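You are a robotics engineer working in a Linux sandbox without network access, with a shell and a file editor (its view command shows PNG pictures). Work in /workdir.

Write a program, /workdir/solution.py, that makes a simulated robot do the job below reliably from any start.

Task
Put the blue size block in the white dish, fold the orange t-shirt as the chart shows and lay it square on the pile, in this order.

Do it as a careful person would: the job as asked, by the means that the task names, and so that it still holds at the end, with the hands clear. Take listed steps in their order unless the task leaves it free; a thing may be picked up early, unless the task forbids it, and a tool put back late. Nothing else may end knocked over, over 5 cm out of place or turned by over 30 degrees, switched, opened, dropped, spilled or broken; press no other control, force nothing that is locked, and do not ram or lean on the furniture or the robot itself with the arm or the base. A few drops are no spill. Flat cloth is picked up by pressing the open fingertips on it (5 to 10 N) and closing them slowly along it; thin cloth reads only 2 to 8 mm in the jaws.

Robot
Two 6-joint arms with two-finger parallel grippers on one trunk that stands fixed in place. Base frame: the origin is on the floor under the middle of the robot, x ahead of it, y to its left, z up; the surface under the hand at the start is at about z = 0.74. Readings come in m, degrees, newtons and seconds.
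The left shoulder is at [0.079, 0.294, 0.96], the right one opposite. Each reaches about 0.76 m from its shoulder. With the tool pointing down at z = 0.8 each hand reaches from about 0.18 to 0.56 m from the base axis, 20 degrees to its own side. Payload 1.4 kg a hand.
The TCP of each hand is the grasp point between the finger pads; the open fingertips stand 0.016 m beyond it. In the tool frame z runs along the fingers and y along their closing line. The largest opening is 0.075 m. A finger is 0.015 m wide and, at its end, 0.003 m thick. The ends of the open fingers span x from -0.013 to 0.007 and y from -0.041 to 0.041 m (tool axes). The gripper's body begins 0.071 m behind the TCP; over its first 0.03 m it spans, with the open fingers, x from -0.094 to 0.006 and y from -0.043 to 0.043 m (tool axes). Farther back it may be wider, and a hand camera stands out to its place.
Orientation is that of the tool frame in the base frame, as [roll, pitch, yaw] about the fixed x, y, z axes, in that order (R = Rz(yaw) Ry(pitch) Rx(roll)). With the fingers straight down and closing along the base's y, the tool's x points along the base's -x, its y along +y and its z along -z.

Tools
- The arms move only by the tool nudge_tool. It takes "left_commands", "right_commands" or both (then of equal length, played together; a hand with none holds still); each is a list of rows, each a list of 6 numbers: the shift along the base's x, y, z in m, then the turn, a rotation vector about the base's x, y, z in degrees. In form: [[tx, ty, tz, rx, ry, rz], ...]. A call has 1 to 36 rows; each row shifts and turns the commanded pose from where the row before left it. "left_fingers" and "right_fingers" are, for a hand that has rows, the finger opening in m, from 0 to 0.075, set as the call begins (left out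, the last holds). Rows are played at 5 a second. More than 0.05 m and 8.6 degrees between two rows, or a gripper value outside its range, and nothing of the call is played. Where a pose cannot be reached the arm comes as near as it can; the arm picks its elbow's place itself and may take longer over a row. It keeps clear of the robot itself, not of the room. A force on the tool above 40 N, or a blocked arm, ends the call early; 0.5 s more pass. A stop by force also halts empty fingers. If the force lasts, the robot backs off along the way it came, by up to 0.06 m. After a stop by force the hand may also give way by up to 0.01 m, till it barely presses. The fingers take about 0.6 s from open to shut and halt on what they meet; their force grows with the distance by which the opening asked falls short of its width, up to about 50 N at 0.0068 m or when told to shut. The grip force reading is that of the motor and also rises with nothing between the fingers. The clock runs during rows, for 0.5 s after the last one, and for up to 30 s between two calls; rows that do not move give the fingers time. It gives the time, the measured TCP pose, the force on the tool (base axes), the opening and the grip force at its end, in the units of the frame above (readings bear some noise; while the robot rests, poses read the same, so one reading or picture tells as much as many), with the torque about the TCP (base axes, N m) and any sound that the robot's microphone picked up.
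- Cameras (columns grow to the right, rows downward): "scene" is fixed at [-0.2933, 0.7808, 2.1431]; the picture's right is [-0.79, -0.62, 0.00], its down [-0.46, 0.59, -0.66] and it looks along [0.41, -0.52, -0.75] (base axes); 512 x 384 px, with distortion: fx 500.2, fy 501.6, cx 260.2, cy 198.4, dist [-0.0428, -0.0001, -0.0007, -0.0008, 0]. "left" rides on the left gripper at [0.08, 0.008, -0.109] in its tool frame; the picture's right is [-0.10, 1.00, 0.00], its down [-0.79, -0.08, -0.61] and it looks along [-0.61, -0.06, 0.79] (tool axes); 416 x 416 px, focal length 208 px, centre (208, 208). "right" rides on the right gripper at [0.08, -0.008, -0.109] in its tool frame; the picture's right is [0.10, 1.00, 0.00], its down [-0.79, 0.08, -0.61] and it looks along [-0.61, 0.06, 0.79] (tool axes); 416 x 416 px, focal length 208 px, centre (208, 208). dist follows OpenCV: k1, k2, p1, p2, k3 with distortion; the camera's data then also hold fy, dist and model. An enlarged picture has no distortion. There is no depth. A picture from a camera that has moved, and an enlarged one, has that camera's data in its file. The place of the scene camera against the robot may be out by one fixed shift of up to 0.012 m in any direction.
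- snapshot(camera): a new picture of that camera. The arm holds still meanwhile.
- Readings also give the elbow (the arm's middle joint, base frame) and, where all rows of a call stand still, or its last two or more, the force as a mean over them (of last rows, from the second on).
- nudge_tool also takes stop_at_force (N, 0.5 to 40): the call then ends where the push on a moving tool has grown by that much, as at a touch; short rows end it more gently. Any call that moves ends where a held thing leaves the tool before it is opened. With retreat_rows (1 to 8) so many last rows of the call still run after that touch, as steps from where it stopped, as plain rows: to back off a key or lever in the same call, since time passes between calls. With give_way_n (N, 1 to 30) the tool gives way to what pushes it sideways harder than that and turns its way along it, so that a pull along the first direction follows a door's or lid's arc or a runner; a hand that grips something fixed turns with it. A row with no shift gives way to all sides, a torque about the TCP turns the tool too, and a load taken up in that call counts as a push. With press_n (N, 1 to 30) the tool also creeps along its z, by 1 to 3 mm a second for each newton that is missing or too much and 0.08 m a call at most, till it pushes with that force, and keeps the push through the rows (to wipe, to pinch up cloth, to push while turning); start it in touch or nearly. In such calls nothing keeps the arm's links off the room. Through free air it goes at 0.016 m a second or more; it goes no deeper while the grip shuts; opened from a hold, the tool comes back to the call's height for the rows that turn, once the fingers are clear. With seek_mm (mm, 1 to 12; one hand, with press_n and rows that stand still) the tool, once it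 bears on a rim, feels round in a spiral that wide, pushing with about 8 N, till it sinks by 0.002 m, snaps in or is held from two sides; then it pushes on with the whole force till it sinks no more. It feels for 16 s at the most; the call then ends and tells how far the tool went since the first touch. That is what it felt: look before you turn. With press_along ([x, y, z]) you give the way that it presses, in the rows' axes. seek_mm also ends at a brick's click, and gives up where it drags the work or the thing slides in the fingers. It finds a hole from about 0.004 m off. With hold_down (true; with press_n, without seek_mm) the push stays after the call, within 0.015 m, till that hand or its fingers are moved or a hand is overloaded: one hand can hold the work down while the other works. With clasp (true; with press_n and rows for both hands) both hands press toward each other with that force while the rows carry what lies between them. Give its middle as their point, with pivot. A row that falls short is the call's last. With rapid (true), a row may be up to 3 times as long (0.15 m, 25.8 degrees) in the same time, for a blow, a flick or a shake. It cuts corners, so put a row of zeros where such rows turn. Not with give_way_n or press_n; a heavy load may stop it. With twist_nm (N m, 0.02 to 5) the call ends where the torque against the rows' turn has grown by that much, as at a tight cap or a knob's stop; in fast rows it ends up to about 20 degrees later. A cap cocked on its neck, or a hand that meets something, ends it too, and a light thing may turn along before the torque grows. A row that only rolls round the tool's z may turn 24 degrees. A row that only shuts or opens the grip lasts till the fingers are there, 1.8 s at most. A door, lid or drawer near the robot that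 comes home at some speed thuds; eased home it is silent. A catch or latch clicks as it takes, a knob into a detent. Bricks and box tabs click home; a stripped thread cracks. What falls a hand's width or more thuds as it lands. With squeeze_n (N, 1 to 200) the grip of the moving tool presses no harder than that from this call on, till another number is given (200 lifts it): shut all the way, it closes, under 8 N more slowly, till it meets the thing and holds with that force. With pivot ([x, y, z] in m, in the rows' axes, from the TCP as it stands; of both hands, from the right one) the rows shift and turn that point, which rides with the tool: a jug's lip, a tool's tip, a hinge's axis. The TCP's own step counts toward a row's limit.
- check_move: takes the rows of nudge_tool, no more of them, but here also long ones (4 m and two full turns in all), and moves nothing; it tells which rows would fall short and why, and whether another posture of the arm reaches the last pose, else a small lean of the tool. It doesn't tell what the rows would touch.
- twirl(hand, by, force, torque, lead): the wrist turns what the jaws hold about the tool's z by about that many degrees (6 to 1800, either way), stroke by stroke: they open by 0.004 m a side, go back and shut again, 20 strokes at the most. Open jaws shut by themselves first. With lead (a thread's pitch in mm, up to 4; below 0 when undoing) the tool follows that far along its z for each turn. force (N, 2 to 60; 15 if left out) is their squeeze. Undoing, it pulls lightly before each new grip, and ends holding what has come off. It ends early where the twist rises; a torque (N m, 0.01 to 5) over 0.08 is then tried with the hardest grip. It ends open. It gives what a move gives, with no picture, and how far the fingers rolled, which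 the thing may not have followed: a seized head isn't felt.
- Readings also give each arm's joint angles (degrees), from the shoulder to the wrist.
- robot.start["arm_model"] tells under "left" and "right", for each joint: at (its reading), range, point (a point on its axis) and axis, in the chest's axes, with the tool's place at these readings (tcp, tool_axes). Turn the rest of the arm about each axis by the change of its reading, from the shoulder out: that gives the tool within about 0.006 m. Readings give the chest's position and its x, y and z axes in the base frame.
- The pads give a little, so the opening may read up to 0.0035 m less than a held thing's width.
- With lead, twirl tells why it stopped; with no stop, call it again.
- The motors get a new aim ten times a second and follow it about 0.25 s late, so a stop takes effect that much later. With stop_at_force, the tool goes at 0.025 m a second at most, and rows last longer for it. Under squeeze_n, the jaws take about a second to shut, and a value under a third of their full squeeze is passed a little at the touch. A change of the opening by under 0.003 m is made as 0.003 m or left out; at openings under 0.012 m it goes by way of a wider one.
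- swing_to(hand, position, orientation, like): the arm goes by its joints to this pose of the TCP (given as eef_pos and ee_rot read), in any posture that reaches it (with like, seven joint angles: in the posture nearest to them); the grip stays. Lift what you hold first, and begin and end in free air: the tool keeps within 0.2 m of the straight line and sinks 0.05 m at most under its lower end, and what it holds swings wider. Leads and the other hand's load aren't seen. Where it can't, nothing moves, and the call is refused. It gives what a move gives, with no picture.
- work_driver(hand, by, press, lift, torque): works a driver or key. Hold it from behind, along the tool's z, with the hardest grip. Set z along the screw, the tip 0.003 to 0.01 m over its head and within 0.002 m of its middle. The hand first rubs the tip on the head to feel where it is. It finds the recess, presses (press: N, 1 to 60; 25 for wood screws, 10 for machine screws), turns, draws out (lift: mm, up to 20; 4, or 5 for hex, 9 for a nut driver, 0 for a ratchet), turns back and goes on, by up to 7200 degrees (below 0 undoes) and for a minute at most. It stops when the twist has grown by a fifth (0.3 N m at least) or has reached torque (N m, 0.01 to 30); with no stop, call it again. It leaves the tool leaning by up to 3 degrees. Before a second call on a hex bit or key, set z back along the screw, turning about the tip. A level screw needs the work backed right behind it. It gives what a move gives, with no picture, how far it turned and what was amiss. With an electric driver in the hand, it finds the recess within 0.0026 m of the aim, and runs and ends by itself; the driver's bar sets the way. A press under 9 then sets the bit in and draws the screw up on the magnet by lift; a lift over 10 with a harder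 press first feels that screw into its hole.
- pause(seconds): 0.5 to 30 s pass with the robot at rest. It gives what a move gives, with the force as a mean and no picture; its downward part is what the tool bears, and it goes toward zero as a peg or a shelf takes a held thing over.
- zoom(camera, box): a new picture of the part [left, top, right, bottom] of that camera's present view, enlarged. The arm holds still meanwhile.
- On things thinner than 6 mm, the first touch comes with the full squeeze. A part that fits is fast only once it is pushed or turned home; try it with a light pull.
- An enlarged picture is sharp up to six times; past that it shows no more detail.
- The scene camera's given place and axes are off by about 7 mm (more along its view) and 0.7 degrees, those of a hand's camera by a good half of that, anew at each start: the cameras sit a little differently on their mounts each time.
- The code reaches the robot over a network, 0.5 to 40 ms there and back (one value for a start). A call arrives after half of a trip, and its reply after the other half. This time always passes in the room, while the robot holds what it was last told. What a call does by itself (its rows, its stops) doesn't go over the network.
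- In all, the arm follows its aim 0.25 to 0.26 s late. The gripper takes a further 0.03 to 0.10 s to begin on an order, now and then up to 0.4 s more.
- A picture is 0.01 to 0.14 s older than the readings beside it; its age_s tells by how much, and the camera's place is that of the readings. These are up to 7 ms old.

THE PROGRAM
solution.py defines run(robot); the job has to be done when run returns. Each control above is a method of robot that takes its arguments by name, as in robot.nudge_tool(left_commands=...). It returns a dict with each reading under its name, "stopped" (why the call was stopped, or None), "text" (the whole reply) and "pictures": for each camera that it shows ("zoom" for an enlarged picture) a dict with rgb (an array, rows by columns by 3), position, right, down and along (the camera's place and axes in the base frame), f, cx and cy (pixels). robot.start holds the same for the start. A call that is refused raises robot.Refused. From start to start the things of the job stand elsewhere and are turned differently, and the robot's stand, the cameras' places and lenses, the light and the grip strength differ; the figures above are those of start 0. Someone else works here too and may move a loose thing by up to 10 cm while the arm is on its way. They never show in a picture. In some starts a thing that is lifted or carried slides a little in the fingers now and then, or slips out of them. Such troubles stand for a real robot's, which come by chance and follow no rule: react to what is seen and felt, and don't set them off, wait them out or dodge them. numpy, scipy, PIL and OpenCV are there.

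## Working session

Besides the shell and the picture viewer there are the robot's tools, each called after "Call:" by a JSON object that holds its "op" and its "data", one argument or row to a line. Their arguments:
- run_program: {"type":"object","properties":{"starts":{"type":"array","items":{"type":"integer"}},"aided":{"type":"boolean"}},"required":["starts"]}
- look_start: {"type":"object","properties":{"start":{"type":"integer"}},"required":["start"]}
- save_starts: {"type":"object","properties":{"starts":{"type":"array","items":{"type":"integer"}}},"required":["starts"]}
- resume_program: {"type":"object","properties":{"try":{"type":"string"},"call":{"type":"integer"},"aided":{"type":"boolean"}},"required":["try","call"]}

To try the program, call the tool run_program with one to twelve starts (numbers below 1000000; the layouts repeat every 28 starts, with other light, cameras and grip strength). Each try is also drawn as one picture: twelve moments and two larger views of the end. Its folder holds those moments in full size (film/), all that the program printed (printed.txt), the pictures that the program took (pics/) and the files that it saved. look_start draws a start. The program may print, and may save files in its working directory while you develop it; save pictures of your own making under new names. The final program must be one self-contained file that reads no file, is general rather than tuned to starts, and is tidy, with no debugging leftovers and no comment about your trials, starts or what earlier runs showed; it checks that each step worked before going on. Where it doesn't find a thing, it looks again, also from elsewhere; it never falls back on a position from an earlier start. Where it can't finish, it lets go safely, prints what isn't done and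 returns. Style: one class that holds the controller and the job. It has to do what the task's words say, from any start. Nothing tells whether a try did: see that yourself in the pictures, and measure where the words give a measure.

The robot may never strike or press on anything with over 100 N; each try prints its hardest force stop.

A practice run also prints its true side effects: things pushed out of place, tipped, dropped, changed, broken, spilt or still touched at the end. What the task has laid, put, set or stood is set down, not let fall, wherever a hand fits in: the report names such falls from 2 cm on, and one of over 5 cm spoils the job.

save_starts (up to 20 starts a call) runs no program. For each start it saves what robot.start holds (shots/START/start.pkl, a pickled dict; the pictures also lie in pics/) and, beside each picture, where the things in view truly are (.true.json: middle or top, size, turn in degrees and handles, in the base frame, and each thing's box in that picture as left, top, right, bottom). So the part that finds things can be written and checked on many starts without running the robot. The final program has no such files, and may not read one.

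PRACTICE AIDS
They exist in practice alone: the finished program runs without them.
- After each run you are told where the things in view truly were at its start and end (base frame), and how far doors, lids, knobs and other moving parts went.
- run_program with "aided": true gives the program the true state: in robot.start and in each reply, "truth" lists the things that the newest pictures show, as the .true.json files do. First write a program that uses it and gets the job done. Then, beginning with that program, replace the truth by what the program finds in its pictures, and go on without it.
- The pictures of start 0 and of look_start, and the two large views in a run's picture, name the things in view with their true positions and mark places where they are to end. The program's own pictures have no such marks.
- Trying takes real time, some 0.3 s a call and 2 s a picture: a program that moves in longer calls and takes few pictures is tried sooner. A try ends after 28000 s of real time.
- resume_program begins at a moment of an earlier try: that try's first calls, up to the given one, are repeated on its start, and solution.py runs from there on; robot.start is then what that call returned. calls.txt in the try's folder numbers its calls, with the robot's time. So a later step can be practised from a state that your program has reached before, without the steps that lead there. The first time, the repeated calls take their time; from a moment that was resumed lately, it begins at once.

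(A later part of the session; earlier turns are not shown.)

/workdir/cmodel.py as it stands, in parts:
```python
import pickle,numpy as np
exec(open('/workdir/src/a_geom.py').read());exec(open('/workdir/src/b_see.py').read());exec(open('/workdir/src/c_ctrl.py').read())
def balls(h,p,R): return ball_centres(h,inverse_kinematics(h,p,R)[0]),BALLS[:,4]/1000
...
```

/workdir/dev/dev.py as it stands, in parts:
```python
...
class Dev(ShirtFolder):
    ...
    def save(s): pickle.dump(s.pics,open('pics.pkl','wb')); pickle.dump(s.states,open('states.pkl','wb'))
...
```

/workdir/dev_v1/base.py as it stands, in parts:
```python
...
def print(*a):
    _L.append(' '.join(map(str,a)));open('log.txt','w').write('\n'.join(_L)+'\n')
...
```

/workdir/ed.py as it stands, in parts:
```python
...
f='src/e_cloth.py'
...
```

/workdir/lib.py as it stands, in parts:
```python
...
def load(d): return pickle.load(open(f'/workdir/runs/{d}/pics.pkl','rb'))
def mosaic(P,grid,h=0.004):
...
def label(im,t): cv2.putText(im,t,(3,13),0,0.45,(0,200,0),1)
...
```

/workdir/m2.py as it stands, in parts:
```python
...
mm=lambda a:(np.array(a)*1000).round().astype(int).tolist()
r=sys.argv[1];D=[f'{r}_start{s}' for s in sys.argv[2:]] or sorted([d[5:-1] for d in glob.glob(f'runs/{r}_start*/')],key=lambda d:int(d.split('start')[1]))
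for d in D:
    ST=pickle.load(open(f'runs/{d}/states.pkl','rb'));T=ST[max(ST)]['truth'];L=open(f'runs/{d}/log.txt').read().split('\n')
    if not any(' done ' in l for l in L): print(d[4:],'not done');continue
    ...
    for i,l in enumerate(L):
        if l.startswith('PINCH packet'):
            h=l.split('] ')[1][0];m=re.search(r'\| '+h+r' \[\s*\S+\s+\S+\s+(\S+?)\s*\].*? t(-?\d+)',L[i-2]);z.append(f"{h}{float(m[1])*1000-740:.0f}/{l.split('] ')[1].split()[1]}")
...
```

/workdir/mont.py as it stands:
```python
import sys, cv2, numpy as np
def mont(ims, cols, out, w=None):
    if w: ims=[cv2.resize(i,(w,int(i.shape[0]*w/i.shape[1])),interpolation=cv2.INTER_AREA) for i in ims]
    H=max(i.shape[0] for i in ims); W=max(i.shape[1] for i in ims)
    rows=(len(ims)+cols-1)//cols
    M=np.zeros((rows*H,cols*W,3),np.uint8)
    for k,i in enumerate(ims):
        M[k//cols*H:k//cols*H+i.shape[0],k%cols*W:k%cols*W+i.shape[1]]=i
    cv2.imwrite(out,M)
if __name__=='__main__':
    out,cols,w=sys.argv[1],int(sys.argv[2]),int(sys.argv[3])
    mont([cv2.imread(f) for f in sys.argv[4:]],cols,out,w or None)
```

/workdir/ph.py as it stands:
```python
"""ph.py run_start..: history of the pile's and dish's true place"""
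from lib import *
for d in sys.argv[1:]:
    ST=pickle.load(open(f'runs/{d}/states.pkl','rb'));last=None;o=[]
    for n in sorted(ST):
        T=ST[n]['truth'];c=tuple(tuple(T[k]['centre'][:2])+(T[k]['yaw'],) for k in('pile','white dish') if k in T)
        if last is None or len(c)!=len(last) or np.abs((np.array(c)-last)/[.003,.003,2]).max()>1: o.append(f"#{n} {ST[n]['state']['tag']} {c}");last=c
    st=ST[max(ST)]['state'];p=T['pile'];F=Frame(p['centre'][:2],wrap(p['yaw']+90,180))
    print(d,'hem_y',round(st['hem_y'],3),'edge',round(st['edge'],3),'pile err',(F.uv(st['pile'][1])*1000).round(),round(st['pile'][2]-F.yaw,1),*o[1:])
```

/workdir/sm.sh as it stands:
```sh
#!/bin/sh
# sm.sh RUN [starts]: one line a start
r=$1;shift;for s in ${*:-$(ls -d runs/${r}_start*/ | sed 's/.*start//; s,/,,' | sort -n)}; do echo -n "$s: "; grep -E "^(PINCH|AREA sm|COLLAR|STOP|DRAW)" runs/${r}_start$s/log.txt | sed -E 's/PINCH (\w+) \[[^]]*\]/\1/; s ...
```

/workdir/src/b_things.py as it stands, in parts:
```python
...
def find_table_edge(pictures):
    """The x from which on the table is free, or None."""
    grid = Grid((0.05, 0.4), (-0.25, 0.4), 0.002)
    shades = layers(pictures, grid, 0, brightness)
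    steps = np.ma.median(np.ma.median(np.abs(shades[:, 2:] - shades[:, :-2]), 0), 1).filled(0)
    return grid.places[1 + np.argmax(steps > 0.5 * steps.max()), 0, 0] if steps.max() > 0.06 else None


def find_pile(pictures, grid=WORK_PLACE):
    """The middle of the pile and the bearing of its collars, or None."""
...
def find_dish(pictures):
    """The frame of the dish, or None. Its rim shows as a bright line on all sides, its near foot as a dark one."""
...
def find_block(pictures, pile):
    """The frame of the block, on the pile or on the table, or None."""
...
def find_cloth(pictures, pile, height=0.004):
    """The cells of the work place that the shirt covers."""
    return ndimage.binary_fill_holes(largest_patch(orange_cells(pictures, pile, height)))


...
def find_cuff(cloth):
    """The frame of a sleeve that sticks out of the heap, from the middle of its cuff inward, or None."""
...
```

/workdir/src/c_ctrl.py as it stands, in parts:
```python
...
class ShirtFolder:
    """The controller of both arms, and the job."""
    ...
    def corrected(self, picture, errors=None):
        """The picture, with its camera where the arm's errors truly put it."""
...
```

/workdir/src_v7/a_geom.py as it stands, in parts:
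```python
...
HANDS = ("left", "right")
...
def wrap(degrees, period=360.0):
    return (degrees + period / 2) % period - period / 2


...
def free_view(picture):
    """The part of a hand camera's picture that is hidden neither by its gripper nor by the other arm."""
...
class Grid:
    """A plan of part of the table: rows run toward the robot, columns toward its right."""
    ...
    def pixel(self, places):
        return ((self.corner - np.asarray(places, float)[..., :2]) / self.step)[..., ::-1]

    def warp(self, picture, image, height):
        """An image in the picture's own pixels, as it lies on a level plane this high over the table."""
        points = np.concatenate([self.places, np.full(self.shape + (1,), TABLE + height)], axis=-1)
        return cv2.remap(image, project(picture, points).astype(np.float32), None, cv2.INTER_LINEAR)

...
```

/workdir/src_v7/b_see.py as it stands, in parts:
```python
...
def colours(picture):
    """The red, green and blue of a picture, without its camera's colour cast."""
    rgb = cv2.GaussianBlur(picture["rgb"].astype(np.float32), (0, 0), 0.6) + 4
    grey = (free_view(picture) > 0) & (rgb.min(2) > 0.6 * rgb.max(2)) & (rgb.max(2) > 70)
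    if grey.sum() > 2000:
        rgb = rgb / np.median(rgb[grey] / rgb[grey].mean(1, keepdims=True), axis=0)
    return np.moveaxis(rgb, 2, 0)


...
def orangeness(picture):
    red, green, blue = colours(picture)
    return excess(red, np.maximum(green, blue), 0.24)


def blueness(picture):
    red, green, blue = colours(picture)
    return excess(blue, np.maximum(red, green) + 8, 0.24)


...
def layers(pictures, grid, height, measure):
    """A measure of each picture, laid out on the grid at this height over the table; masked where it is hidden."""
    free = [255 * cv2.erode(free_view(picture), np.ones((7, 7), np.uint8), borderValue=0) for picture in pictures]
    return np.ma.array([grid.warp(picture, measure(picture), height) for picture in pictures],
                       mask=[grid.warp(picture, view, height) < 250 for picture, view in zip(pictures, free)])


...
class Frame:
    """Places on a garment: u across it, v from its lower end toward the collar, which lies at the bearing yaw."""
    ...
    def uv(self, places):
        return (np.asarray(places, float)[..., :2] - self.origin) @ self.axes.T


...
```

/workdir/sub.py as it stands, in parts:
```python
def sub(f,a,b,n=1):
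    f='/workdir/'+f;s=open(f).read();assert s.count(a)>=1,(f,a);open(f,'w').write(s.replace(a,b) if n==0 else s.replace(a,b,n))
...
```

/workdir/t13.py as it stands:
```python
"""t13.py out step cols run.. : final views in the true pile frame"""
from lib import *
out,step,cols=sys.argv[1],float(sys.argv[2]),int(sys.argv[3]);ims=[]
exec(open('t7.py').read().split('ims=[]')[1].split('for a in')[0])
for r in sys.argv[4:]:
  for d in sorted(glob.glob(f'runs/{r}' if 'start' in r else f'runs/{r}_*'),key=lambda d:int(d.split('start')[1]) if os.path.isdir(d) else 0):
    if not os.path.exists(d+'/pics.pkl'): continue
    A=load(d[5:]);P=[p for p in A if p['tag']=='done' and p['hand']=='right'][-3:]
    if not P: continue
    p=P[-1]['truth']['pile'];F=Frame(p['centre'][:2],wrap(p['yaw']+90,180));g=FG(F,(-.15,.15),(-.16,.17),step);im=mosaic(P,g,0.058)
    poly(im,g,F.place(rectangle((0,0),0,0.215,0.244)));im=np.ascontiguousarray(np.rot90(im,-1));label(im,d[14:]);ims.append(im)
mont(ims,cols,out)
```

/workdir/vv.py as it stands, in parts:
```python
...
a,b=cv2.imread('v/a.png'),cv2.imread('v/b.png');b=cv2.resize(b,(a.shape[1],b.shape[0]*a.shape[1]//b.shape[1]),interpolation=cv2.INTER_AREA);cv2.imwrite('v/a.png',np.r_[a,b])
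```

```bash
cd /workdir; python3 m2.py 034; ./sm.sh 034 | cut -c1-260; python3 ph.py $(cd runs; ls -d 034_start* | grep -v 102) | cut -c1-200; python3 t13.py v/b.png 0.0012 6 034
```

```text
start84 mid [8, 9] N [18, 129] out [-11, -35] [1, -27] [-23, 11] [13, -3] top 822 len 0.247 l3/4.4 r9/6.1
start85 mid [-9, -7] N [-19, 124] out [0, -17] [-11, -24] [-5, -6] [-22, -2] top 824 len 0.242 l4/6.8 r8/5.7
start86 mid [2, -15] N [7, 120] out [-6, -16] [-9, 2] [-33, 4] [-7, -14] top 818 len 0.249 l5/7.0 r7/6.5
start87 mid [-6, -8] N [-3, 124] out [-5, -15] [-10, -11] [-15, -2] [1, -15] top 820 len 0.251 l4/7.0 r8/6.3
start88 mid [-1, -14] N [4, 120] out [-14, -11] [-20, 6] [-17, -5] [5, -27] top 819 len 0.252 l6/6.2 r7/6.9
start89 mid [-8, -7] N [-18, 128] out [-11, -17] [-11, -18] [-34, 15] [-29, -10] top 828 len 0.248 l5/6.5 r8/6.5
start90 mid [-13, -6] N [-27, 132] out [-8, -13] [-22, -19] [-25, 25] [-36, -5] top 824 len 0.252 l5/6.5 r6/6.5
start92 mid [10, -5] N [7, 124] out [-11, -21] [-3, -6] [-31, 2] [10, -12] top 818 len 0.248 l8/7.0 r6/6.0
start95 mid [-8, -4] N [-15, 123] out [0, -11] [-7, -18] [9, -13] [-10, -15] top 816 len 0.244 l6/6.5 r7/6.5
start97 mid [9, 3] N [24, 126] out [-11, -34] [1, -17] [-32, 9] [15, -11] top 820 len 0.248 l6/5.3 r8/7.3
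start101 mid [10, 4] N [17, 128] out [-13, -21] [-4, -19] [-33, 13] [27, -19] top 816 len 0.248 l6/6.6 r6/7.3
start102 not done
84: sh 3.1,DRAW,sh 3.4,H1 2.4,A.158,A.168,flat 3.7 4.1,one 3.4 2.0,st 3.1,st 3.7, [.248 .252] .247,pk 4.4,pk 6.1,
85: sh 2.7,DRAW,sh 2.7,H1 1.1,H1 2.7,A.165,A.163,flat 2.7 3.8,one 3.4 2.3,st 3.4,st 7.2, [.236 .235] .232,pk 6.8,pk 5.7,
86: sh 2.6,DRAW,STOP sh out of reach,sh 2.9,H1 1.8,A.164,A.164,flat 4.4 2.9,one 3.9 2.6,st 3.6,st 4.7, [.235 .236] .238,pk 7.0,pk 6.5,
87: sh 3.2,DRAW,sh 2.0,sh 2.6,H1 1.9,A.165,A.168,flat 2.7 2.9,one 4.8 2.4,st 5.4,st 4.4, [.234 .234] .234,pk 7.0,pk 6.3,
88: sh 4.3,DRAW,sh 4.5,H1 3.2,H1 2.1,A.154,A.165,flat 2.8 2.7,one 5.5 3.5,st 3.2,st 2.7, [.257 .27 ] .269,pk 6.2,pk 6.9,
89: sh 4.0,DRAW,sh 2.7,H1 1.9,A.162,A.163,flat 3.0 3.0,one 5.3 3.4,st 4.4,st 3.4, [.239 .246] .242,pk 6.5,pk 6.5,
90: sh 2.7,DRAW,sh 2.0,sh 4.3,H1 2.5,A.16,A.166,flat 2.5 3.0,one 5.7 4.5,st 5.3,st 5.5, [.235 .229] .229,pk 6.5,pk 6.5,STOP pk out of reach,
92: sh 2.7,DRAW,sh 3.5,H1 1.8,A.162,A.159,flat 3.0 3.0,one 3.0 2.7,st 3.5,st 3.7, [.245 .245] .239,pk 7.0,pk 6.0,
95: sh 3.4,DRAW,sh 3.9,H1 1.8,A.159,A.169,flat 2.6 3.4,one 3.1 2.6,st 4.4,st 4.9, [.257 .253] .251,pk 6.5,pk 6.5,
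97: sh 2.8,DRAW,sh 2.8,H1 1.8,A.161,A.166,flat 3.5 3.5,one 3.2 2.4,st 2.8,st 4.9, [.238 .257] .248,pk 5.3,pk 7.3,
101: sh 2.6,DRAW,sh 2.6,H1 4.6,H1 4.6,H1 2.0,A.166,A.166,flat 2.6 3.0,one 3.0 3.3,st 4.3,st 3.6, [.242 .241] .241,pk 6.6,pk 7.3,STOP pk out of reach,
102: 
034_start101 hem_y 0.02 edge 0.174 pile err [ 5. -1.] -1.5
034_start84 hem_y 0.129 edge 0.156 pile err [ 3. -3.] -0.6
034_start85 hem_y 0.049 edge 0.156 pile err [ 1. -6.] 0.0
034_start86 hem_y 0.028 edge 0.272 pile err [ 2. -2.] 0.1
034_start87 hem_y 0.083 edge 0.17 pile err [ 1. -7.] -0.0
034_start88 hem_y 0.02 edge 0.156 pile err [-3. -7.] -0.5
034_start89 hem_y 0.042 edge 0.158 pile err [-2. -4.] 0.3
034_start90 hem_y 0.051 edge 0.224 pile err [-1. -3.] 0.2
034_start92 hem_y 0.04 edge 0.174 pile err [ 3. -0.] 0.4
034_start95 hem_y 0.042 edge 0.172 pile err [-4. -2.] 0.3
034_start97 hem_y 0.033 edge 0.158 pile err [ 2. -3.] -0.5
```

View /workdir/v/b.png

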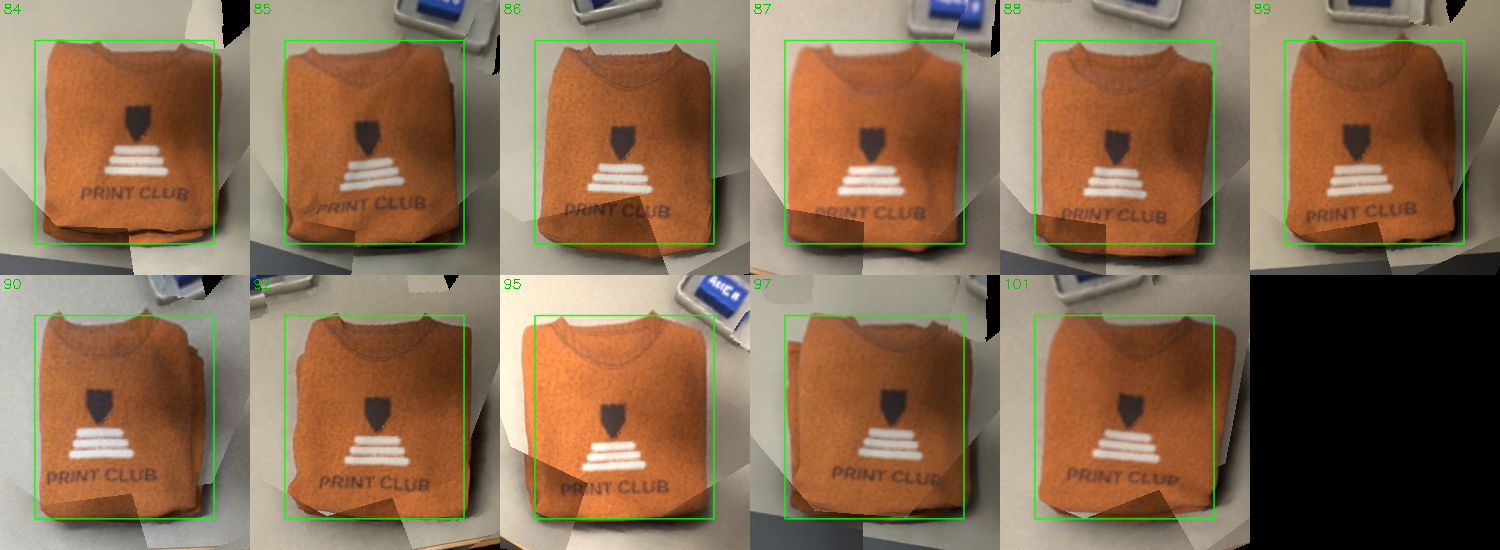

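```bash
cd /workdir && cat > t16.py <<'E'
from lib import *
A=load('034_start102');P=[p for p in A if p['hand'] in HANDS];print(len(P),[p['tag'] for p in P][::8])
c=ShirtFolder.__new__(ShirtFolder);c.errors=P[-1]['errors'];print(np.degrees(c.errors['left'][:6]),np.degrees(c.errors['right'][:6]))
P=[c.corrected(p) for p in P[:16]]
g=Grid((0.12,0.85),(-0.45,0.5),0.002)
L=layers(P, g, 0.032, lambda picture: cv2.morphologyEx(orangeness(picture) + blueness(picture), cv2.MORPH_CLOSE, np.ones((5, 5))))
im=mosaic(P,g,0.032);m=cv2.cvtColor((L.min(0).filled(0)*255).astype(np.uint8),cv2.COLOR_GRAY2BGR)
mont([im,m],2,'v/a.png')
k=L[:,*g.pixel((0.46,-0.09)).round().astype(int)[::-1]];print(k)
mont([cv2.resize(np.ascontiguousarray(p['rgb'][...,::-1]),(160,160)) for p in P]+[cv2.resize(cv2.cvtColor((orangeness(p)*255).astype(np.uint8),cv2.COLOR_GRAY2BGR),(160,160)) for p in P],8,'v/b.png')
E
python3 t16.py; python3 vv.py; cat vv.py
```

```text
48 ['survey', 'survey', 'survey', 'survey', 'survey', 'survey']
[-0.496  0.377 -0.257 -0.737 -1.846  1.198] [ 0.152  0.336  0.062  2.838 -2.245  0.174]
[0.9885118007659912 -- 0.957848310470581 0.40110868215560913 1.0 0.479604035615921 -- 0.5449716448783875 1.0 0.4583474099636078 1.0 0.6208574771881104 -- 0.6414679288864136 0.9354604482650757
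 0.5296529531478882]
import cv2,numpy as np
a,b=cv2.imread('v/a.png'),cv2.imread('v/b.png');b=cv2.resize(b,(a.shape[1],b.shape[0]*a.shape[1]//b.shape[1]),interpolation=cv2.INTER_AREA);cv2.imwrite('v/a.png',np.r_[a,b])
```

View /workdir/v/a.png

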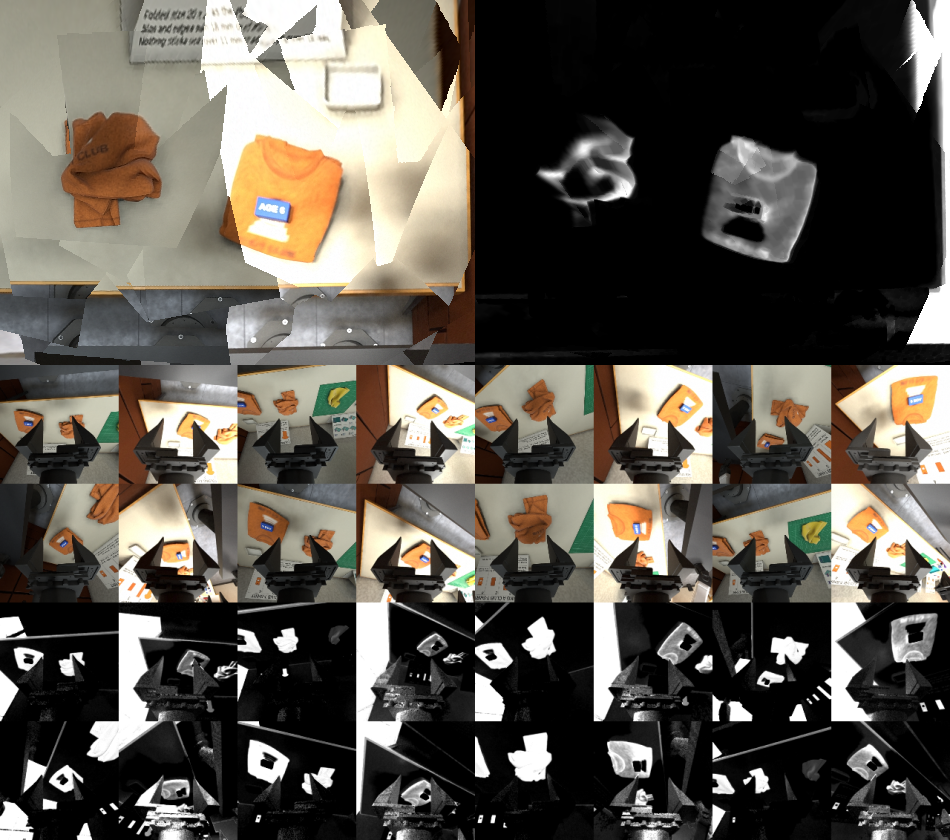

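```bash
cd /workdir; python3 -c "
for b in (1008,1036,1064,1092): print(list(range(b,b+20)))"
```

```text
[1008, 1009, 1010, 1011, 1012, 1013, 1014, 1015, 1016, 1017, 1018, 1019, 1020, 1021, 1022, 1023, 1024, 1025, 1026, 1027]
[1036, 1037, 1038, 1039, 1040, 1041, 1042, 1043, 1044, 1045, 1046, 1047, 1048, 1049, 1050, 1051, 1052, 1053, 1054, 1055]
[1064, 1065, 1066, 1067, 1068, 1069, 1070, 1071, 1072, 1073, 1074, 1075, 1076, 1077, 1078, 1079, 1080, 1081, 1082, 1083]
[1092, 1093, 1094, 1095, 1096, 1097, 1098, 1099, 1100, 1101, 1102, 1103, 1104, 1105, 1106, 1107, 1108, 1109, 1110, 1111]
```

Call:
{"op": "save_starts", "data": {
  "starts": [1008,1009,1010,1011,1012,1013,1014,1015,1016,1017,1018,1019,1020,1021,1022,1023,1024,1025,1026,1027]
}}

```text
shots/1008: start.pkl, pics/000_scene.true.json, pics/000_right.true.json, pics/000_left.true.json
shots/1009: start.pkl, pics/000_scene.true.json, pics/000_right.true.json, pics/000_left.true.json
shots/1010: start.pkl, pics/000_scene.true.json, pics/000_right.true.json, pics/000_left.true.json
shots/1011: start.pkl, pics/000_scene.true.json, pics/000_right.true.json, pics/000_left.true.json
shots/1012: start.pkl, pics/000_scene.true.json, pics/000_right.true.json, pics/000_left.true.json
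shots/1013: start.pkl, pics/000_scene.true.json, pics/000_right.true.json, pics/000_left.true.json
shots/1014: start.pkl, pics/000_scene.true.json, pics/000_right.true.json, pics/000_left.true.json
shots/1015: start.pkl, pics/000_scene.true.json, pics/000_right.true.json, pics/000_left.true.json
shots/1016: start.pkl, pics/000_scene.true.json, pics/000_right.true.json, pics/000_left.true.json
shots/1017: start.pkl, pics/000_scene.true.json, pics/000_right.true.json, pics/000_left.true.json
shots/1018: start.pkl, pics/000_scene.true.json, pics/000_right.true.json, pics/000_left.true.json
shots/1019: start.pkl, pics/000_scene.true.json, pics/000_right.true.json, pics/000_left.true.json
shots/1020: start.pkl, pics/000_scene.true.json, pics/000_right.true.json, pics/000_left.true.json
shots/1021: start.pkl, pics/000_scene.true.json, pics/000_right.true.json, pics/000_left.true.json
shots/1022: start.pkl, pics/000_scene.true.json, pics/000_right.true.json, pics/000_left.true.json
shots/1023: start.pkl, pics/000_scene.true.json, pics/000_right.true.json, pics/000_left.true.json
shots/1024: start.pkl, pics/000_scene.true.json, pics/000_right.true.json, pics/000_left.true.json
shots/1025: start.pkl, pics/000_scene.true.json, pics/000_right.true.json, pics/000_left.true.json
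shots/1026: start.pkl, pics/000_scene.true.json, pics/000_right.true.json, pics/000_left.true.json
shots/1027: start.pkl, pics/000_scene.true.json, pics/000_right.true.json, pics/000_left.true.json
```

Call:
{"op": "save_starts", "data": {
  "starts": [1036,1037,1038,1039,1040,1041,1042,1043,1044,1045,1046,1047,1048,1049,1050,1051,1052,1053,1054,1055]
}}

```text
shots/1036: start.pkl, pics/000_scene.true.json, pics/000_right.true.json, pics/000_left.true.json
shots/1037: start.pkl, pics/000_scene.true.json, pics/000_right.true.json, pics/000_left.true.json
shots/1038: start.pkl, pics/000_scene.true.json, pics/000_right.true.json, pics/000_left.true.json
shots/1039: start.pkl, pics/000_scene.true.json, pics/000_right.true.json, pics/000_left.true.json
shots/1040: start.pkl, pics/000_scene.true.json, pics/000_right.true.json, pics/000_left.true.json
shots/1041: start.pkl, pics/000_scene.true.json, pics/000_right.true.json, pics/000_left.true.json
shots/1042: start.pkl, pics/000_scene.true.json, pics/000_right.true.json, pics/000_left.true.json
shots/1043: start.pkl, pics/000_scene.true.json, pics/000_right.true.json, pics/000_left.true.json
shots/1044: start.pkl, pics/000_scene.true.json, pics/000_right.true.json, pics/000_left.true.json
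shots/1045: start.pkl, pics/000_scene.true.json, pics/000_right.true.json, pics/000_left.true.json
shots/1046: start.pkl, pics/000_scene.true.json, pics/000_right.true.json, pics/000_left.true.json
shots/1047: start.pkl, pics/000_scene.true.json, pics/000_right.true.json, pics/000_left.true.json
shots/1048: start.pkl, pics/000_scene.true.json, pics/000_right.true.json, pics/000_left.true.json
shots/1049: start.pkl, pics/000_scene.true.json, pics/000_right.true.json, pics/000_left.true.json
shots/1050: start.pkl, pics/000_scene.true.json, pics/000_right.true.json, pics/000_left.true.json
shots/1051: start.pkl, pics/000_scene.true.json, pics/000_right.true.json, pics/000_left.true.json
shots/1052: start.pkl, pics/000_scene.true.json, pics/000_right.true.json, pics/000_left.true.json
shots/1053: start.pkl, pics/000_scene.true.json, pics/000_right.true.json, pics/000_left.true.json
shots/1054: start.pkl, pics/000_scene.true.json, pics/000_right.true.json, pics/000_left.true.json
shots/1055: start.pkl, pics/000_scene.true.json, pics/000_right.true.json, pics/000_left.true.json
```

Call:
{"op": "save_starts", "data": {
  "starts": [1064,1065,1066,1067,1068,1069,1070,1071,1072,1073,1074,1075,1076,1077,1078,1079,1080,1081,1082,1083]
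}}

```text
shots/1064: start.pkl, pics/000_scene.true.json, pics/000_right.true.json, pics/000_left.true.json
shots/1065: start.pkl, pics/000_scene.true.json, pics/000_right.true.json, pics/000_left.true.json
shots/1066: start.pkl, pics/000_scene.true.json, pics/000_right.true.json, pics/000_left.true.json
shots/1067: start.pkl, pics/000_scene.true.json, pics/000_right.true.json, pics/000_left.true.json
shots/1068: start.pkl, pics/000_scene.true.json, pics/000_right.true.json, pics/000_left.true.json
shots/1069: start.pkl, pics/000_scene.true.json, pics/000_right.true.json, pics/000_left.true.json
shots/1070: start.pkl, pics/000_scene.true.json, pics/000_right.true.json, pics/000_left.true.json
shots/1071: start.pkl, pics/000_scene.true.json, pics/000_right.true.json, pics/000_left.true.json
shots/1072: start.pkl, pics/000_scene.true.json, pics/000_right.true.json, pics/000_left.true.json
shots/1073: start.pkl, pics/000_scene.true.json, pics/000_right.true.json, pics/000_left.true.json
shots/1074: start.pkl, pics/000_scene.true.json, pics/000_right.true.json, pics/000_left.true.json
shots/1075: start.pkl, pics/000_scene.true.json, pics/000_right.true.json, pics/000_left.true.json
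shots/1076: start.pkl, pics/000_scene.true.json, pics/000_right.true.json, pics/000_left.true.json
shots/1077: start.pkl, pics/000_scene.true.json, pics/000_right.true.json, pics/000_left.true.json
shots/1078: start.pkl, pics/000_scene.true.json, pics/000_right.true.json, pics/000_left.true.json
shots/1079: start.pkl, pics/000_scene.true.json, pics/000_right.true.json, pics/000_left.true.json
shots/1080: start.pkl, pics/000_scene.true.json, pics/000_right.true.json, pics/000_left.true.json
shots/1081: start.pkl, pics/000_scene.true.json, pics/000_right.true.json, pics/000_left.true.json
shots/1082: start.pkl, pics/000_scene.true.json, pics/000_right.true.json, pics/000_left.true.json
shots/1083: start.pkl, pics/000_scene.true.json, pics/000_right.true.json, pics/000_left.true.json
```

Call:
{"op": "save_starts", "data": {
  "starts": [1092,1093,1094,1095,1096,1097,1098,1099,1100,1101,1102,1103,1104,1105,1106,1107,1108,1109,1110,1111]
}}

```text
shots/1092: start.pkl, pics/000_scene.true.json, pics/000_right.true.json, pics/000_left.true.json
shots/1093: start.pkl, pics/000_scene.true.json, pics/000_right.true.json, pics/000_left.true.json
shots/1094: start.pkl, pics/000_scene.true.json, pics/000_right.true.json, pics/000_left.true.json
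shots/1095: start.pkl, pics/000_scene.true.json, pics/000_right.true.json, pics/000_left.true.json
shots/1096: start.pkl, pics/000_scene.true.json, pics/000_right.true.json, pics/000_left.true.json
shots/1097: start.pkl, pics/000_scene.true.json, pics/000_right.true.json, pics/000_left.true.json
shots/1098: start.pkl, pics/000_scene.true.json, pics/000_right.true.json, pics/000_left.true.json
shots/1099: start.pkl, pics/000_scene.true.json, pics/000_right.true.json, pics/000_left.true.json
shots/1100: start.pkl, pics/000_scene.true.json, pics/000_right.true.json, pics/000_left.true.json
shots/1101: start.pkl, pics/000_scene.true.json, pics/000_right.true.json, pics/000_left.true.json
shots/1102: start.pkl, pics/000_scene.true.json, pics/000_right.true.json, pics/000_left.true.json
shots/1103: start.pkl, pics/000_scene.true.json, pics/000_right.true.json, pics/000_left.true.json
shots/1104: start.pkl, pics/000_scene.true.json, pics/000_right.true.json, pics/000_left.true.json
shots/1105: start.pkl, pics/000_scene.true.json, pics/000_right.true.json, pics/000_left.true.json
shots/1106: start.pkl, pics/000_scene.true.json, pics/000_right.true.json, pics/000_left.true.json
shots/1107: start.pkl, pics/000_scene.true.json, pics/000_right.true.json, pics/000_left.true.json
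shots/1108: start.pkl, pics/000_scene.true.json, pics/000_right.true.json, pics/000_left.true.json
shots/1109: start.pkl, pics/000_scene.true.json, pics/000_right.true.json, pics/000_left.true.json
shots/1110: start.pkl, pics/000_scene.true.json, pics/000_right.true.json, pics/000_left.true.json
shots/1111: start.pkl, pics/000_scene.true.json, pics/000_right.true.json, pics/000_left.true.json
```

```bash
cd /workdir && cat > ex.py <<'E'
from lib import *
R=[]
def stat(p,name):
    rgb=p['rgb'].astype(float);f=free_view(p)>0
    g=Grid((0.3,0.6),(-0.1,0.45),0.004);w=g.warp(p,p['rgb'],0).astype(float);m=(g.warp(p,free_view(p)*255,0)>250)
    grey=m&(w.min(2)>0.6*w.max(2));tab=np.median(w[grey],0)
    o=m&(w[...,0]>1.15*w[...,1])&(w[...,2]<0.6*w[...,0]);org=np.percentile(w[o],75,axis=0) if o.sum()>50 else np.zeros(3)
    noise=np.median(np.abs(rgb[...,1]-cv2.GaussianBlur(rgb[...,1],(0,0),1))[f])/np.median(rgb[...,1][f])
    R.append((tab.mean(),name,tab,org,noise,p))
for d in glob.glob('shots/*'):
    s=pickle.load(open(d+'/start.pkl','rb'))
    for h in HANDS: stat(dict(s['pictures'][h],hand=h),d[6:]+h[0])
for d in glob.glob('runs/03[0-4]_start*'):
    n=int(d.split('start')[1])
    if n<20 or '032' in d: continue
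    for h in HANDS:
        j=json.load(open(f'{d}/pics/000_{h}.json'));stat(dict(j,rgb=cv2.imread(f'{d}/pics/000_{h}.png')[...,::-1].copy(),hand=h),f'{n}{h[0]}')
R.sort(key=lambda r:r[0]);print(len(R),np.percentile([r[0] for r in R],[0,1,5,25,50,75,90,95,99]))
for r in R[:4]+R[-16:]: print(r[1],r[2],r[3],round(r[4],3))
cast=sorted(R,key=lambda r:r[2][0]/r[2][2]);
for r in cast[:3]+cast[-3:]: print('cast',r[1],r[2],r[3])
no=sorted(R,key=lambda r:r[4]);print([(r[1],round(r[4],3)) for r in no[-4:]])
ims=[]
for r in R[:3]+cast[:1]+cast[-1:]+no[-1:]+R[-6:]:
    im=cv2.resize(np.ascontiguousarray(r[5]['rgb'][...,::-1]),(230,230),interpolation=cv2.INTER_AREA);label(im,r[1]);ims.append(im)
mont(ims,6,'v/a.png')
E
python3 ex.py
```

```text
262 [112.5   124.537 136.683 155.083 167.5   185.083 200.3   209.283 224.797]
29l [114.  117.  106.5] [110.  66.  36.] 0.011
1069l [130. 129. 114.] [133.  78.  42.] 0.007
1017r [136. 125. 112.] [140.  80.  46.] 0.005
1037r [130. 128. 116.] [132.  78.  43.] 0.013
1110l [223. 211. 189.] [221. 133.  78.] 0.005
1043l [226. 214. 185.] [205. 122.  67.] 0.012
11l [228. 213. 187.] [199.5 114.   61. ] 0.006
1096r [228. 216. 185.] [189. 109.  58.] 0.004
35l [226. 214. 193.] [203. 119.  69.] 0.009
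86l [229. 217. 193.] [182. 104.  61.] 0.006
1054l [216. 217. 209.] [207. 133.  82.] 0.011
2l [229. 217. 207.] [197. 117.  76.] 0.004
63r [222. 222. 210.] [208. 136.  83.] 0.007
63l [217. 224. 215.] [193. 127.  77.] 0.008
7r [238. 223. 198.] [168.  95.  54.] 0.006
1099r [217. 228. 217.] [193. 129.  80.] 0.009
60r [233. 229. 212.] [186. 114.  70.] 0.004
2r [229. 228. 218.] [246. 160. 104.] 0.004
15r [254. 254. 226.] [228. 134.  71.] 0.004
102r [254. 254. 249.] [255. 191. 107.] 0.007
cast 16l [163. 175. 171.] [156. 102.  63.]
cast 1010l [151. 152. 152.] [126.  75.  50.]
cast 1095r [164. 175. 165.] [141.  89.  51.]
cast 0r [176. 174. 128.] [171. 102.  42.]
cast 1051l [199. 177. 144.] [184. 102.  50.]
cast 10l [185. 165. 133.] [180.  99.  49.]
[('1101r', np.float64(0.013)), ('74r', np.float64(0.014)), ('6r', np.float64(0.016)), ('18r', np.float64(0.021))]
```

View /workdir/v/a.png

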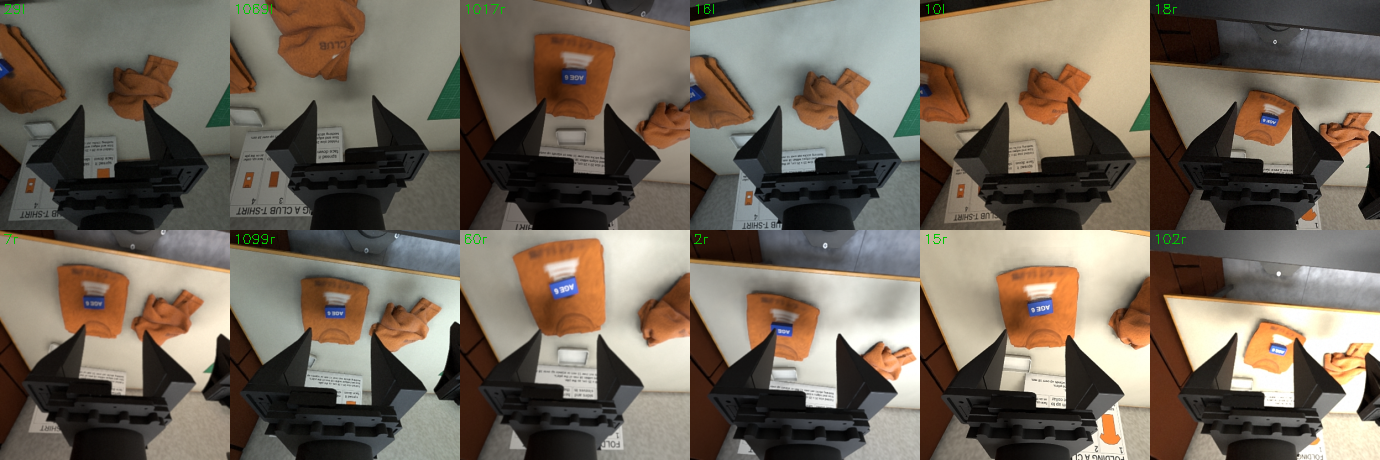

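```bash
cd /workdir && python3 - <<'E'
from sub import *
sub('src/b_see.py','''    """The red, green and blue of a picture, without its camera's colour cast."""
    rgb = cv2.GaussianBlur(picture["rgb"].astype(np.float32), (0, 0), 0.6) + 4
''','''    """The red, green and blue of a picture, without its camera's colour cast; over-exposed red is filled in."""
    rgb = cv2.GaussianBlur(picture["rgb"].astype(np.float32), (0, 0), 0.6) + 4
    red, green, blue = np.moveaxis(rgb, 2, 0)
    rgb[..., 0] = np.where((red > 248) & (green < 240), np.maximum(red, green ** 2 / blue), red)
''')
E
cat > t17.py <<'E'
from lib import *
A=load('034_start102');P=[p for p in A if p['hand'] in HANDS]
c=ShirtFolder.__new__(ShirtFolder);c.errors=P[-1]['errors'];T=P[-1]['truth']
show=lambda f:None if f is None else (f.origin,round(f.yaw,1),f.height)
for k in(0,16,32):
    Q=[c.corrected(p) for p in P[k:k+16]];pile=find_pile(Q)
    print('pile',show(pile),'edge',find_table_edge(Q),'dish',show(find_dish(Q)),'right only',show(find_dish(Q[1::2])),'block',show(find_block(Q,pile)),show(find_block(Q[1::2],pile)),'cuff',show(find_cuff(find_cloth(Q,pile))),show(find_cuff(find_cloth(Q[1::2],pile))))
print([(k,T[k].get('centre'),T[k].get('yaw')) for k in T])
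E
python3 t17.py
```

```text
pile (array([ 0.456, -0.067]), -15.4, 0.0) edge 0.272 dish (array([ 0.698, -0.198]), 0.0, 0.0) right only (array([ 0.698, -0.198]), 2.0, 0.0) block (array([ 0.426, -0.052]), -7.8, np.float64(0.041)) (array([ 0.427, -0.048]), -13.3, np.float64(0.041)) cuff (array([0.398, 0.304]), 6.0, 0.0) None
pile (array([ 0.457, -0.067]), -16.2, 0.0) edge 0.272 dish (array([ 0.698, -0.2  ]), 2.0, 0.0) right only (array([ 0.698, -0.2  ]), 2.0, 0.0) block (array([ 0.426, -0.053]), -9.4, np.float64(0.041)) (array([ 0.428, -0.047]), -15.4, np.float64(0.041)) cuff (array([0.397, 0.304]), 6.0, 0.0) None
pile (array([ 0.457, -0.067]), -16.5, 0.0) edge 0.274 dish (array([ 0.698, -0.2  ]), 0.0, 0.0) right only (array([ 0.7  , -0.198]), 1.0, 0.0) block (array([ 0.426, -0.052]), -10.2, np.float64(0.041)) (array([ 0.427, -0.049]), -12.3, np.float64(0.041)) cuff (array([0.398, 0.305]), 6.0, 0.0) (array([0.655, 0.296]), -177.0, 0.0)
[('blue size block', [0.427, -0.051, 0.791], -102.0), ('white dish_top', None, -91.0), ('orange t-shirt', [0.532, 0.274, 0.762], None), ('pile', [0.459, -0.064, 0.771], -106.0), ('pile0', [0.469, -0.064, 0.75], -109.0), ('white dish', [0.7, -0.203, 0.751], -91.0), ('yellow cloth', [0.528, 0.719, 0.757], None)]
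```

```bash
cd /workdir && cat m2.py && cat > sk.py <<'E'
from lib import *
rows=[]
for d in sorted(sum((glob.glob(f'runs/{r}_start*') for r in sys.argv[1:]),[])):
    A=load(d[5:]);ST=pickle.load(open(d+'/states.pkl','rb'))
    if not [p for p in A if p['tag']=='done']: continue
    ns=[n for n in sorted(ST) if ST[n]['state']['tag']=='packet' and all(v==0 for v in ST[n]['state']['opening'].values())]
    st=ST[ns[0]]['state'];F=Frame(*st['shirt'][1:]);t=ST[ns[0]]['truth']['orange t-shirt']
    g={h:F.uv(st['taken'][h][0]) for h in HANDS};N0=F.uv(t['neck'])
    T=ST[max(ST)]['truth'];p=T['pile'];Pf=Frame(p['centre'][:2],wrap(p['yaw']+90,180));e=T['orange t-shirt'];pe=Frame(*st['pile'][1:])
    mid,N=pe.uv(e['centre']),pe.uv(e['neck']);c=pe.uv(np.array(e['corners']))
    o=np.argsort(c[:,1]);lo,hi=c[o[:2]],c[o[2:]]
    L=[l for l in open(d+'/log.txt') if l.startswith('PINCH packet')];gl=[float(l.split('] ')[1].split()[1]) for l in L if '] l' in l][-1];gr=[float(l.split('] ')[1].split()[1]) for l in L if '] r' in l][-1]
    r=[*g['left']*1000,*g['right']*1000,(g['left'][1]-g['right'][1])*1000,N0[0]*1000,gl,gr,mid[0]*1000,N[0]*1000,(N[0]+N0[0])*1000,F.yaw-90,pe.yaw];rows.append(r)
    print(d[5:].replace('start','').ljust(8),' '.join(f'{v:6.1f}' for v in r))
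R=np.array(rows);print('cols ul vl ur vr dv N0 gl gr mid N N+N0 yaw pileyaw');print(np.corrcoef(R.T)[8:11].round(2));print(R.mean(0),R.std(0))
np.save('sk.npy',R)
E
python3 sk.py 031 033 034
```

```text
"""m2.py RUN [starts]: final placement by truth: edges beyond the pile's (mm): left,right(u) near,far(v)"""
from lib import *
import re
mm=lambda a:(np.array(a)*1000).round().astype(int).tolist()
r=sys.argv[1];D=[f'{r}_start{s}' for s in sys.argv[2:]] or sorted([d[5:-1] for d in glob.glob(f'runs/{r}_start*/')],key=lambda d:int(d.split('start')[1]))
for d in D:
    ST=pickle.load(open(f'runs/{d}/states.pkl','rb'));T=ST[max(ST)]['truth'];L=open(f'runs/{d}/log.txt').read().split('\n')
    if not any(' done ' in l for l in L): print(d[4:],'not done');continue
    t,p=T['orange t-shirt'],T['pile'];F=Frame(p['centre'][:2],wrap(p['yaw']+90,180))
    z=[]
    for i,l in enumerate(L):
        if l.startswith('PINCH packet'):
            h=l.split('] ')[1][0];m=re.search(r'\| '+h+r' \[\s*\S+\s+\S+\s+(\S+?)\s*\].*? t(-?\d+)',L[i-2]);z.append(f"{h}{float(m[1])*1000-740:.0f}/{l.split('] ')[1].split()[1]}")
    e=[l for l in L if l.startswith('END')][-1];ln=re.search(r'\] \S+ (\S+)',e)[1]
    c=F.uv(np.array(t['corners']));c=c[np.lexsort((c[:,0]>0,c[:,1]>0))]
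    print(d[4:],'mid',mm(F.uv(t['centre'])),'N',mm(F.uv(t['neck'])),'out',*[mm(np.abs(x)-[.1075,.122]) for x in c],'top',mm(t['top_z']),'len',ln,*z)
031_11     82.4   14.6  -77.8   26.0  -11.3   15.0    5.5    6.5   -0.1   13.7   28.7   -4.4   30.4
031_12     85.0   16.0  -78.2   23.2   -7.2   26.8    6.6    8.3   -7.1  -19.6    7.3   -2.3   -2.8
031_13     85.0    6.2  -85.0   34.3  -28.1   10.6    6.2    7.6    3.4   23.3   33.9    4.9    8.3
031_14     85.0   16.6  -83.4   20.3   -3.7   16.7    7.5    5.9   -5.0    4.3   20.9   -2.1   12.5
031_15     85.0   13.5  -85.0   26.0  -12.4   13.2    5.5    6.5   -3.2   -1.9   11.3   -1.2   10.2
031_16     78.3   11.0  -70.2   27.2  -16.1   37.8    7.2    7.7    0.2    0.5   38.3   -2.9    7.5
031_17     85.0    4.8  -80.1   33.2  -28.4   16.3    8.4    6.4   -4.9   18.2   34.6    0.2  -16.6
031_19     84.4   16.1  -78.1   23.6   -7.5   21.1    6.7    7.0   -6.2   -6.8   14.3   -1.6   12.4
031_29     85.0   17.7  -85.0   24.4   -6.7   15.1    7.6    7.6    2.0    7.8   22.9   -6.5   17.7
031_31     78.1   19.3  -75.2   20.0   -0.7   13.8    5.9    6.3   -4.7   -1.1   12.7   -5.7   13.3
031_60     74.3   11.8  -68.6   21.5   -9.7   26.0    5.7    4.8   -2.5    7.8   33.8   -6.5   13.8
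033_30     76.0   16.2  -72.7   19.6   -3.4   13.6    6.6    7.3   -1.9    8.7   22.2   -7.2   -7.6
033_33     81.0   19.6  -77.4   19.7   -0.2    3.0    7.6    7.2    4.7   23.3   26.3   -2.8   -4.1
033_34     90.0   17.6  -88.3   19.6   -2.0   11.9    5.1    7.4   11.2   11.7   23.5   -3.3   -3.2
033_36     81.9   18.4  -90.0   26.0   -7.6    4.3    4.5    8.0   15.2   18.1   22.4   -5.6  -11.3
033_37     78.8   24.5  -78.8   21.2    3.3    7.0    6.6    7.6   -6.0   -7.7   -0.7   -4.8    2.3
033_38     83.1   16.0  -75.8   19.8   -3.8   20.4    7.0    7.4   -7.3   -6.8   13.6   -3.5  -13.3
033_41     82.2    6.1  -78.2   38.0  -31.9   50.8    6.7    5.3   -1.5    4.2   55.0   -0.7    9.8
033_42     80.6   12.6  -73.7   16.1   -3.5   28.9    6.4    7.8   -5.1  -11.3   17.6   -5.4   11.4
033_45     77.3    3.6  -89.9   41.0  -37.4   22.6    4.7    5.6   12.9   23.7   46.3    7.5  -16.8
033_56     83.0   12.2  -85.6   21.8   -9.5   28.6    7.3    7.5    4.6    6.0   34.5   -2.3   -6.3
033_63     87.9   17.1  -84.7   19.9   -2.7   17.5    5.8    7.2   -4.4   -6.5   11.0   -7.2   -0.0
033_74     87.5    9.7  -83.4   26.3  -16.6   30.7    5.9    6.8    0.9   -2.1   28.6    4.9  -15.3
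034_101    84.8   15.5  -81.9   17.9   -2.4   16.0    6.6    7.3    5.6    9.5   25.6   -5.6  -17.5
034_84     87.8   12.5  -85.9   22.3   -9.8   18.4    4.4    6.1    5.4   13.7   32.1   -6.0    6.4
034_85     84.6   14.8  -79.5   15.6   -0.8   22.8    6.8    5.7  -10.6  -19.8    3.0   -2.6   17.0
034_86     78.7   15.3  -71.3   14.8    0.5   19.6    7.0    6.5   -0.6    5.2   24.8   -3.8   -6.9
034_87     83.3   14.6  -79.1   19.7   -5.1   27.2    7.0    6.3   -6.8   -3.6   23.6   -1.0   15.0
034_88     76.4   12.6  -71.6   18.0   -5.4   29.7    6.2    6.9    1.5    5.7   35.4   -4.3   13.5
034_89     78.9   16.1  -73.8   23.3   -7.3   31.2    6.5    6.5   -6.0  -15.8   15.5   -1.8   -3.7
034_90     78.4   15.3  -72.1   19.5   -4.2   38.1    6.5    6.5  -12.0  -25.4   12.7   -6.8   -1.8
034_92     82.6   13.5  -77.4   23.3   -9.9   38.0    7.0    6.0    7.0    4.4   42.4   -4.9   -9.6
034_95     88.4   10.6  -81.6   27.4  -16.7   41.1    6.5    6.5   -4.6  -10.2   30.9    0.2   31.3
034_97     89.1   11.6  -87.6   27.6  -16.1    5.7    5.3    7.3    6.9   21.6   27.3   -2.0    9.5
cols ul vl ur vr dv N0 gl gr mid N N+N0 yaw pileyaw
[[ 0.13 -0.18 -0.57  0.33 -0.29 -0.31 -0.48  0.15  1.    0.79  0.55  0.17 -0.33]
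 [ 0.06 -0.32 -0.42  0.43 -0.41 -0.5  -0.22 -0.02  0.79  1.    0.6   0.23 -0.19]
 [-0.08 -0.73 -0.08  0.6  -0.71  0.39 -0.03 -0.35  0.55  0.6   1.    0.36 -0.08]]
[ 82.644  13.932 -79.604  23.476  -9.544  21.755   6.376   6.803  -0.557   2.73   24.485  -2.855   3.095] [ 3.998  4.334  5.818  5.918  9.509 11.097  0.907  0.801  6.437 12.824 12.088  3.406 12.772]
```

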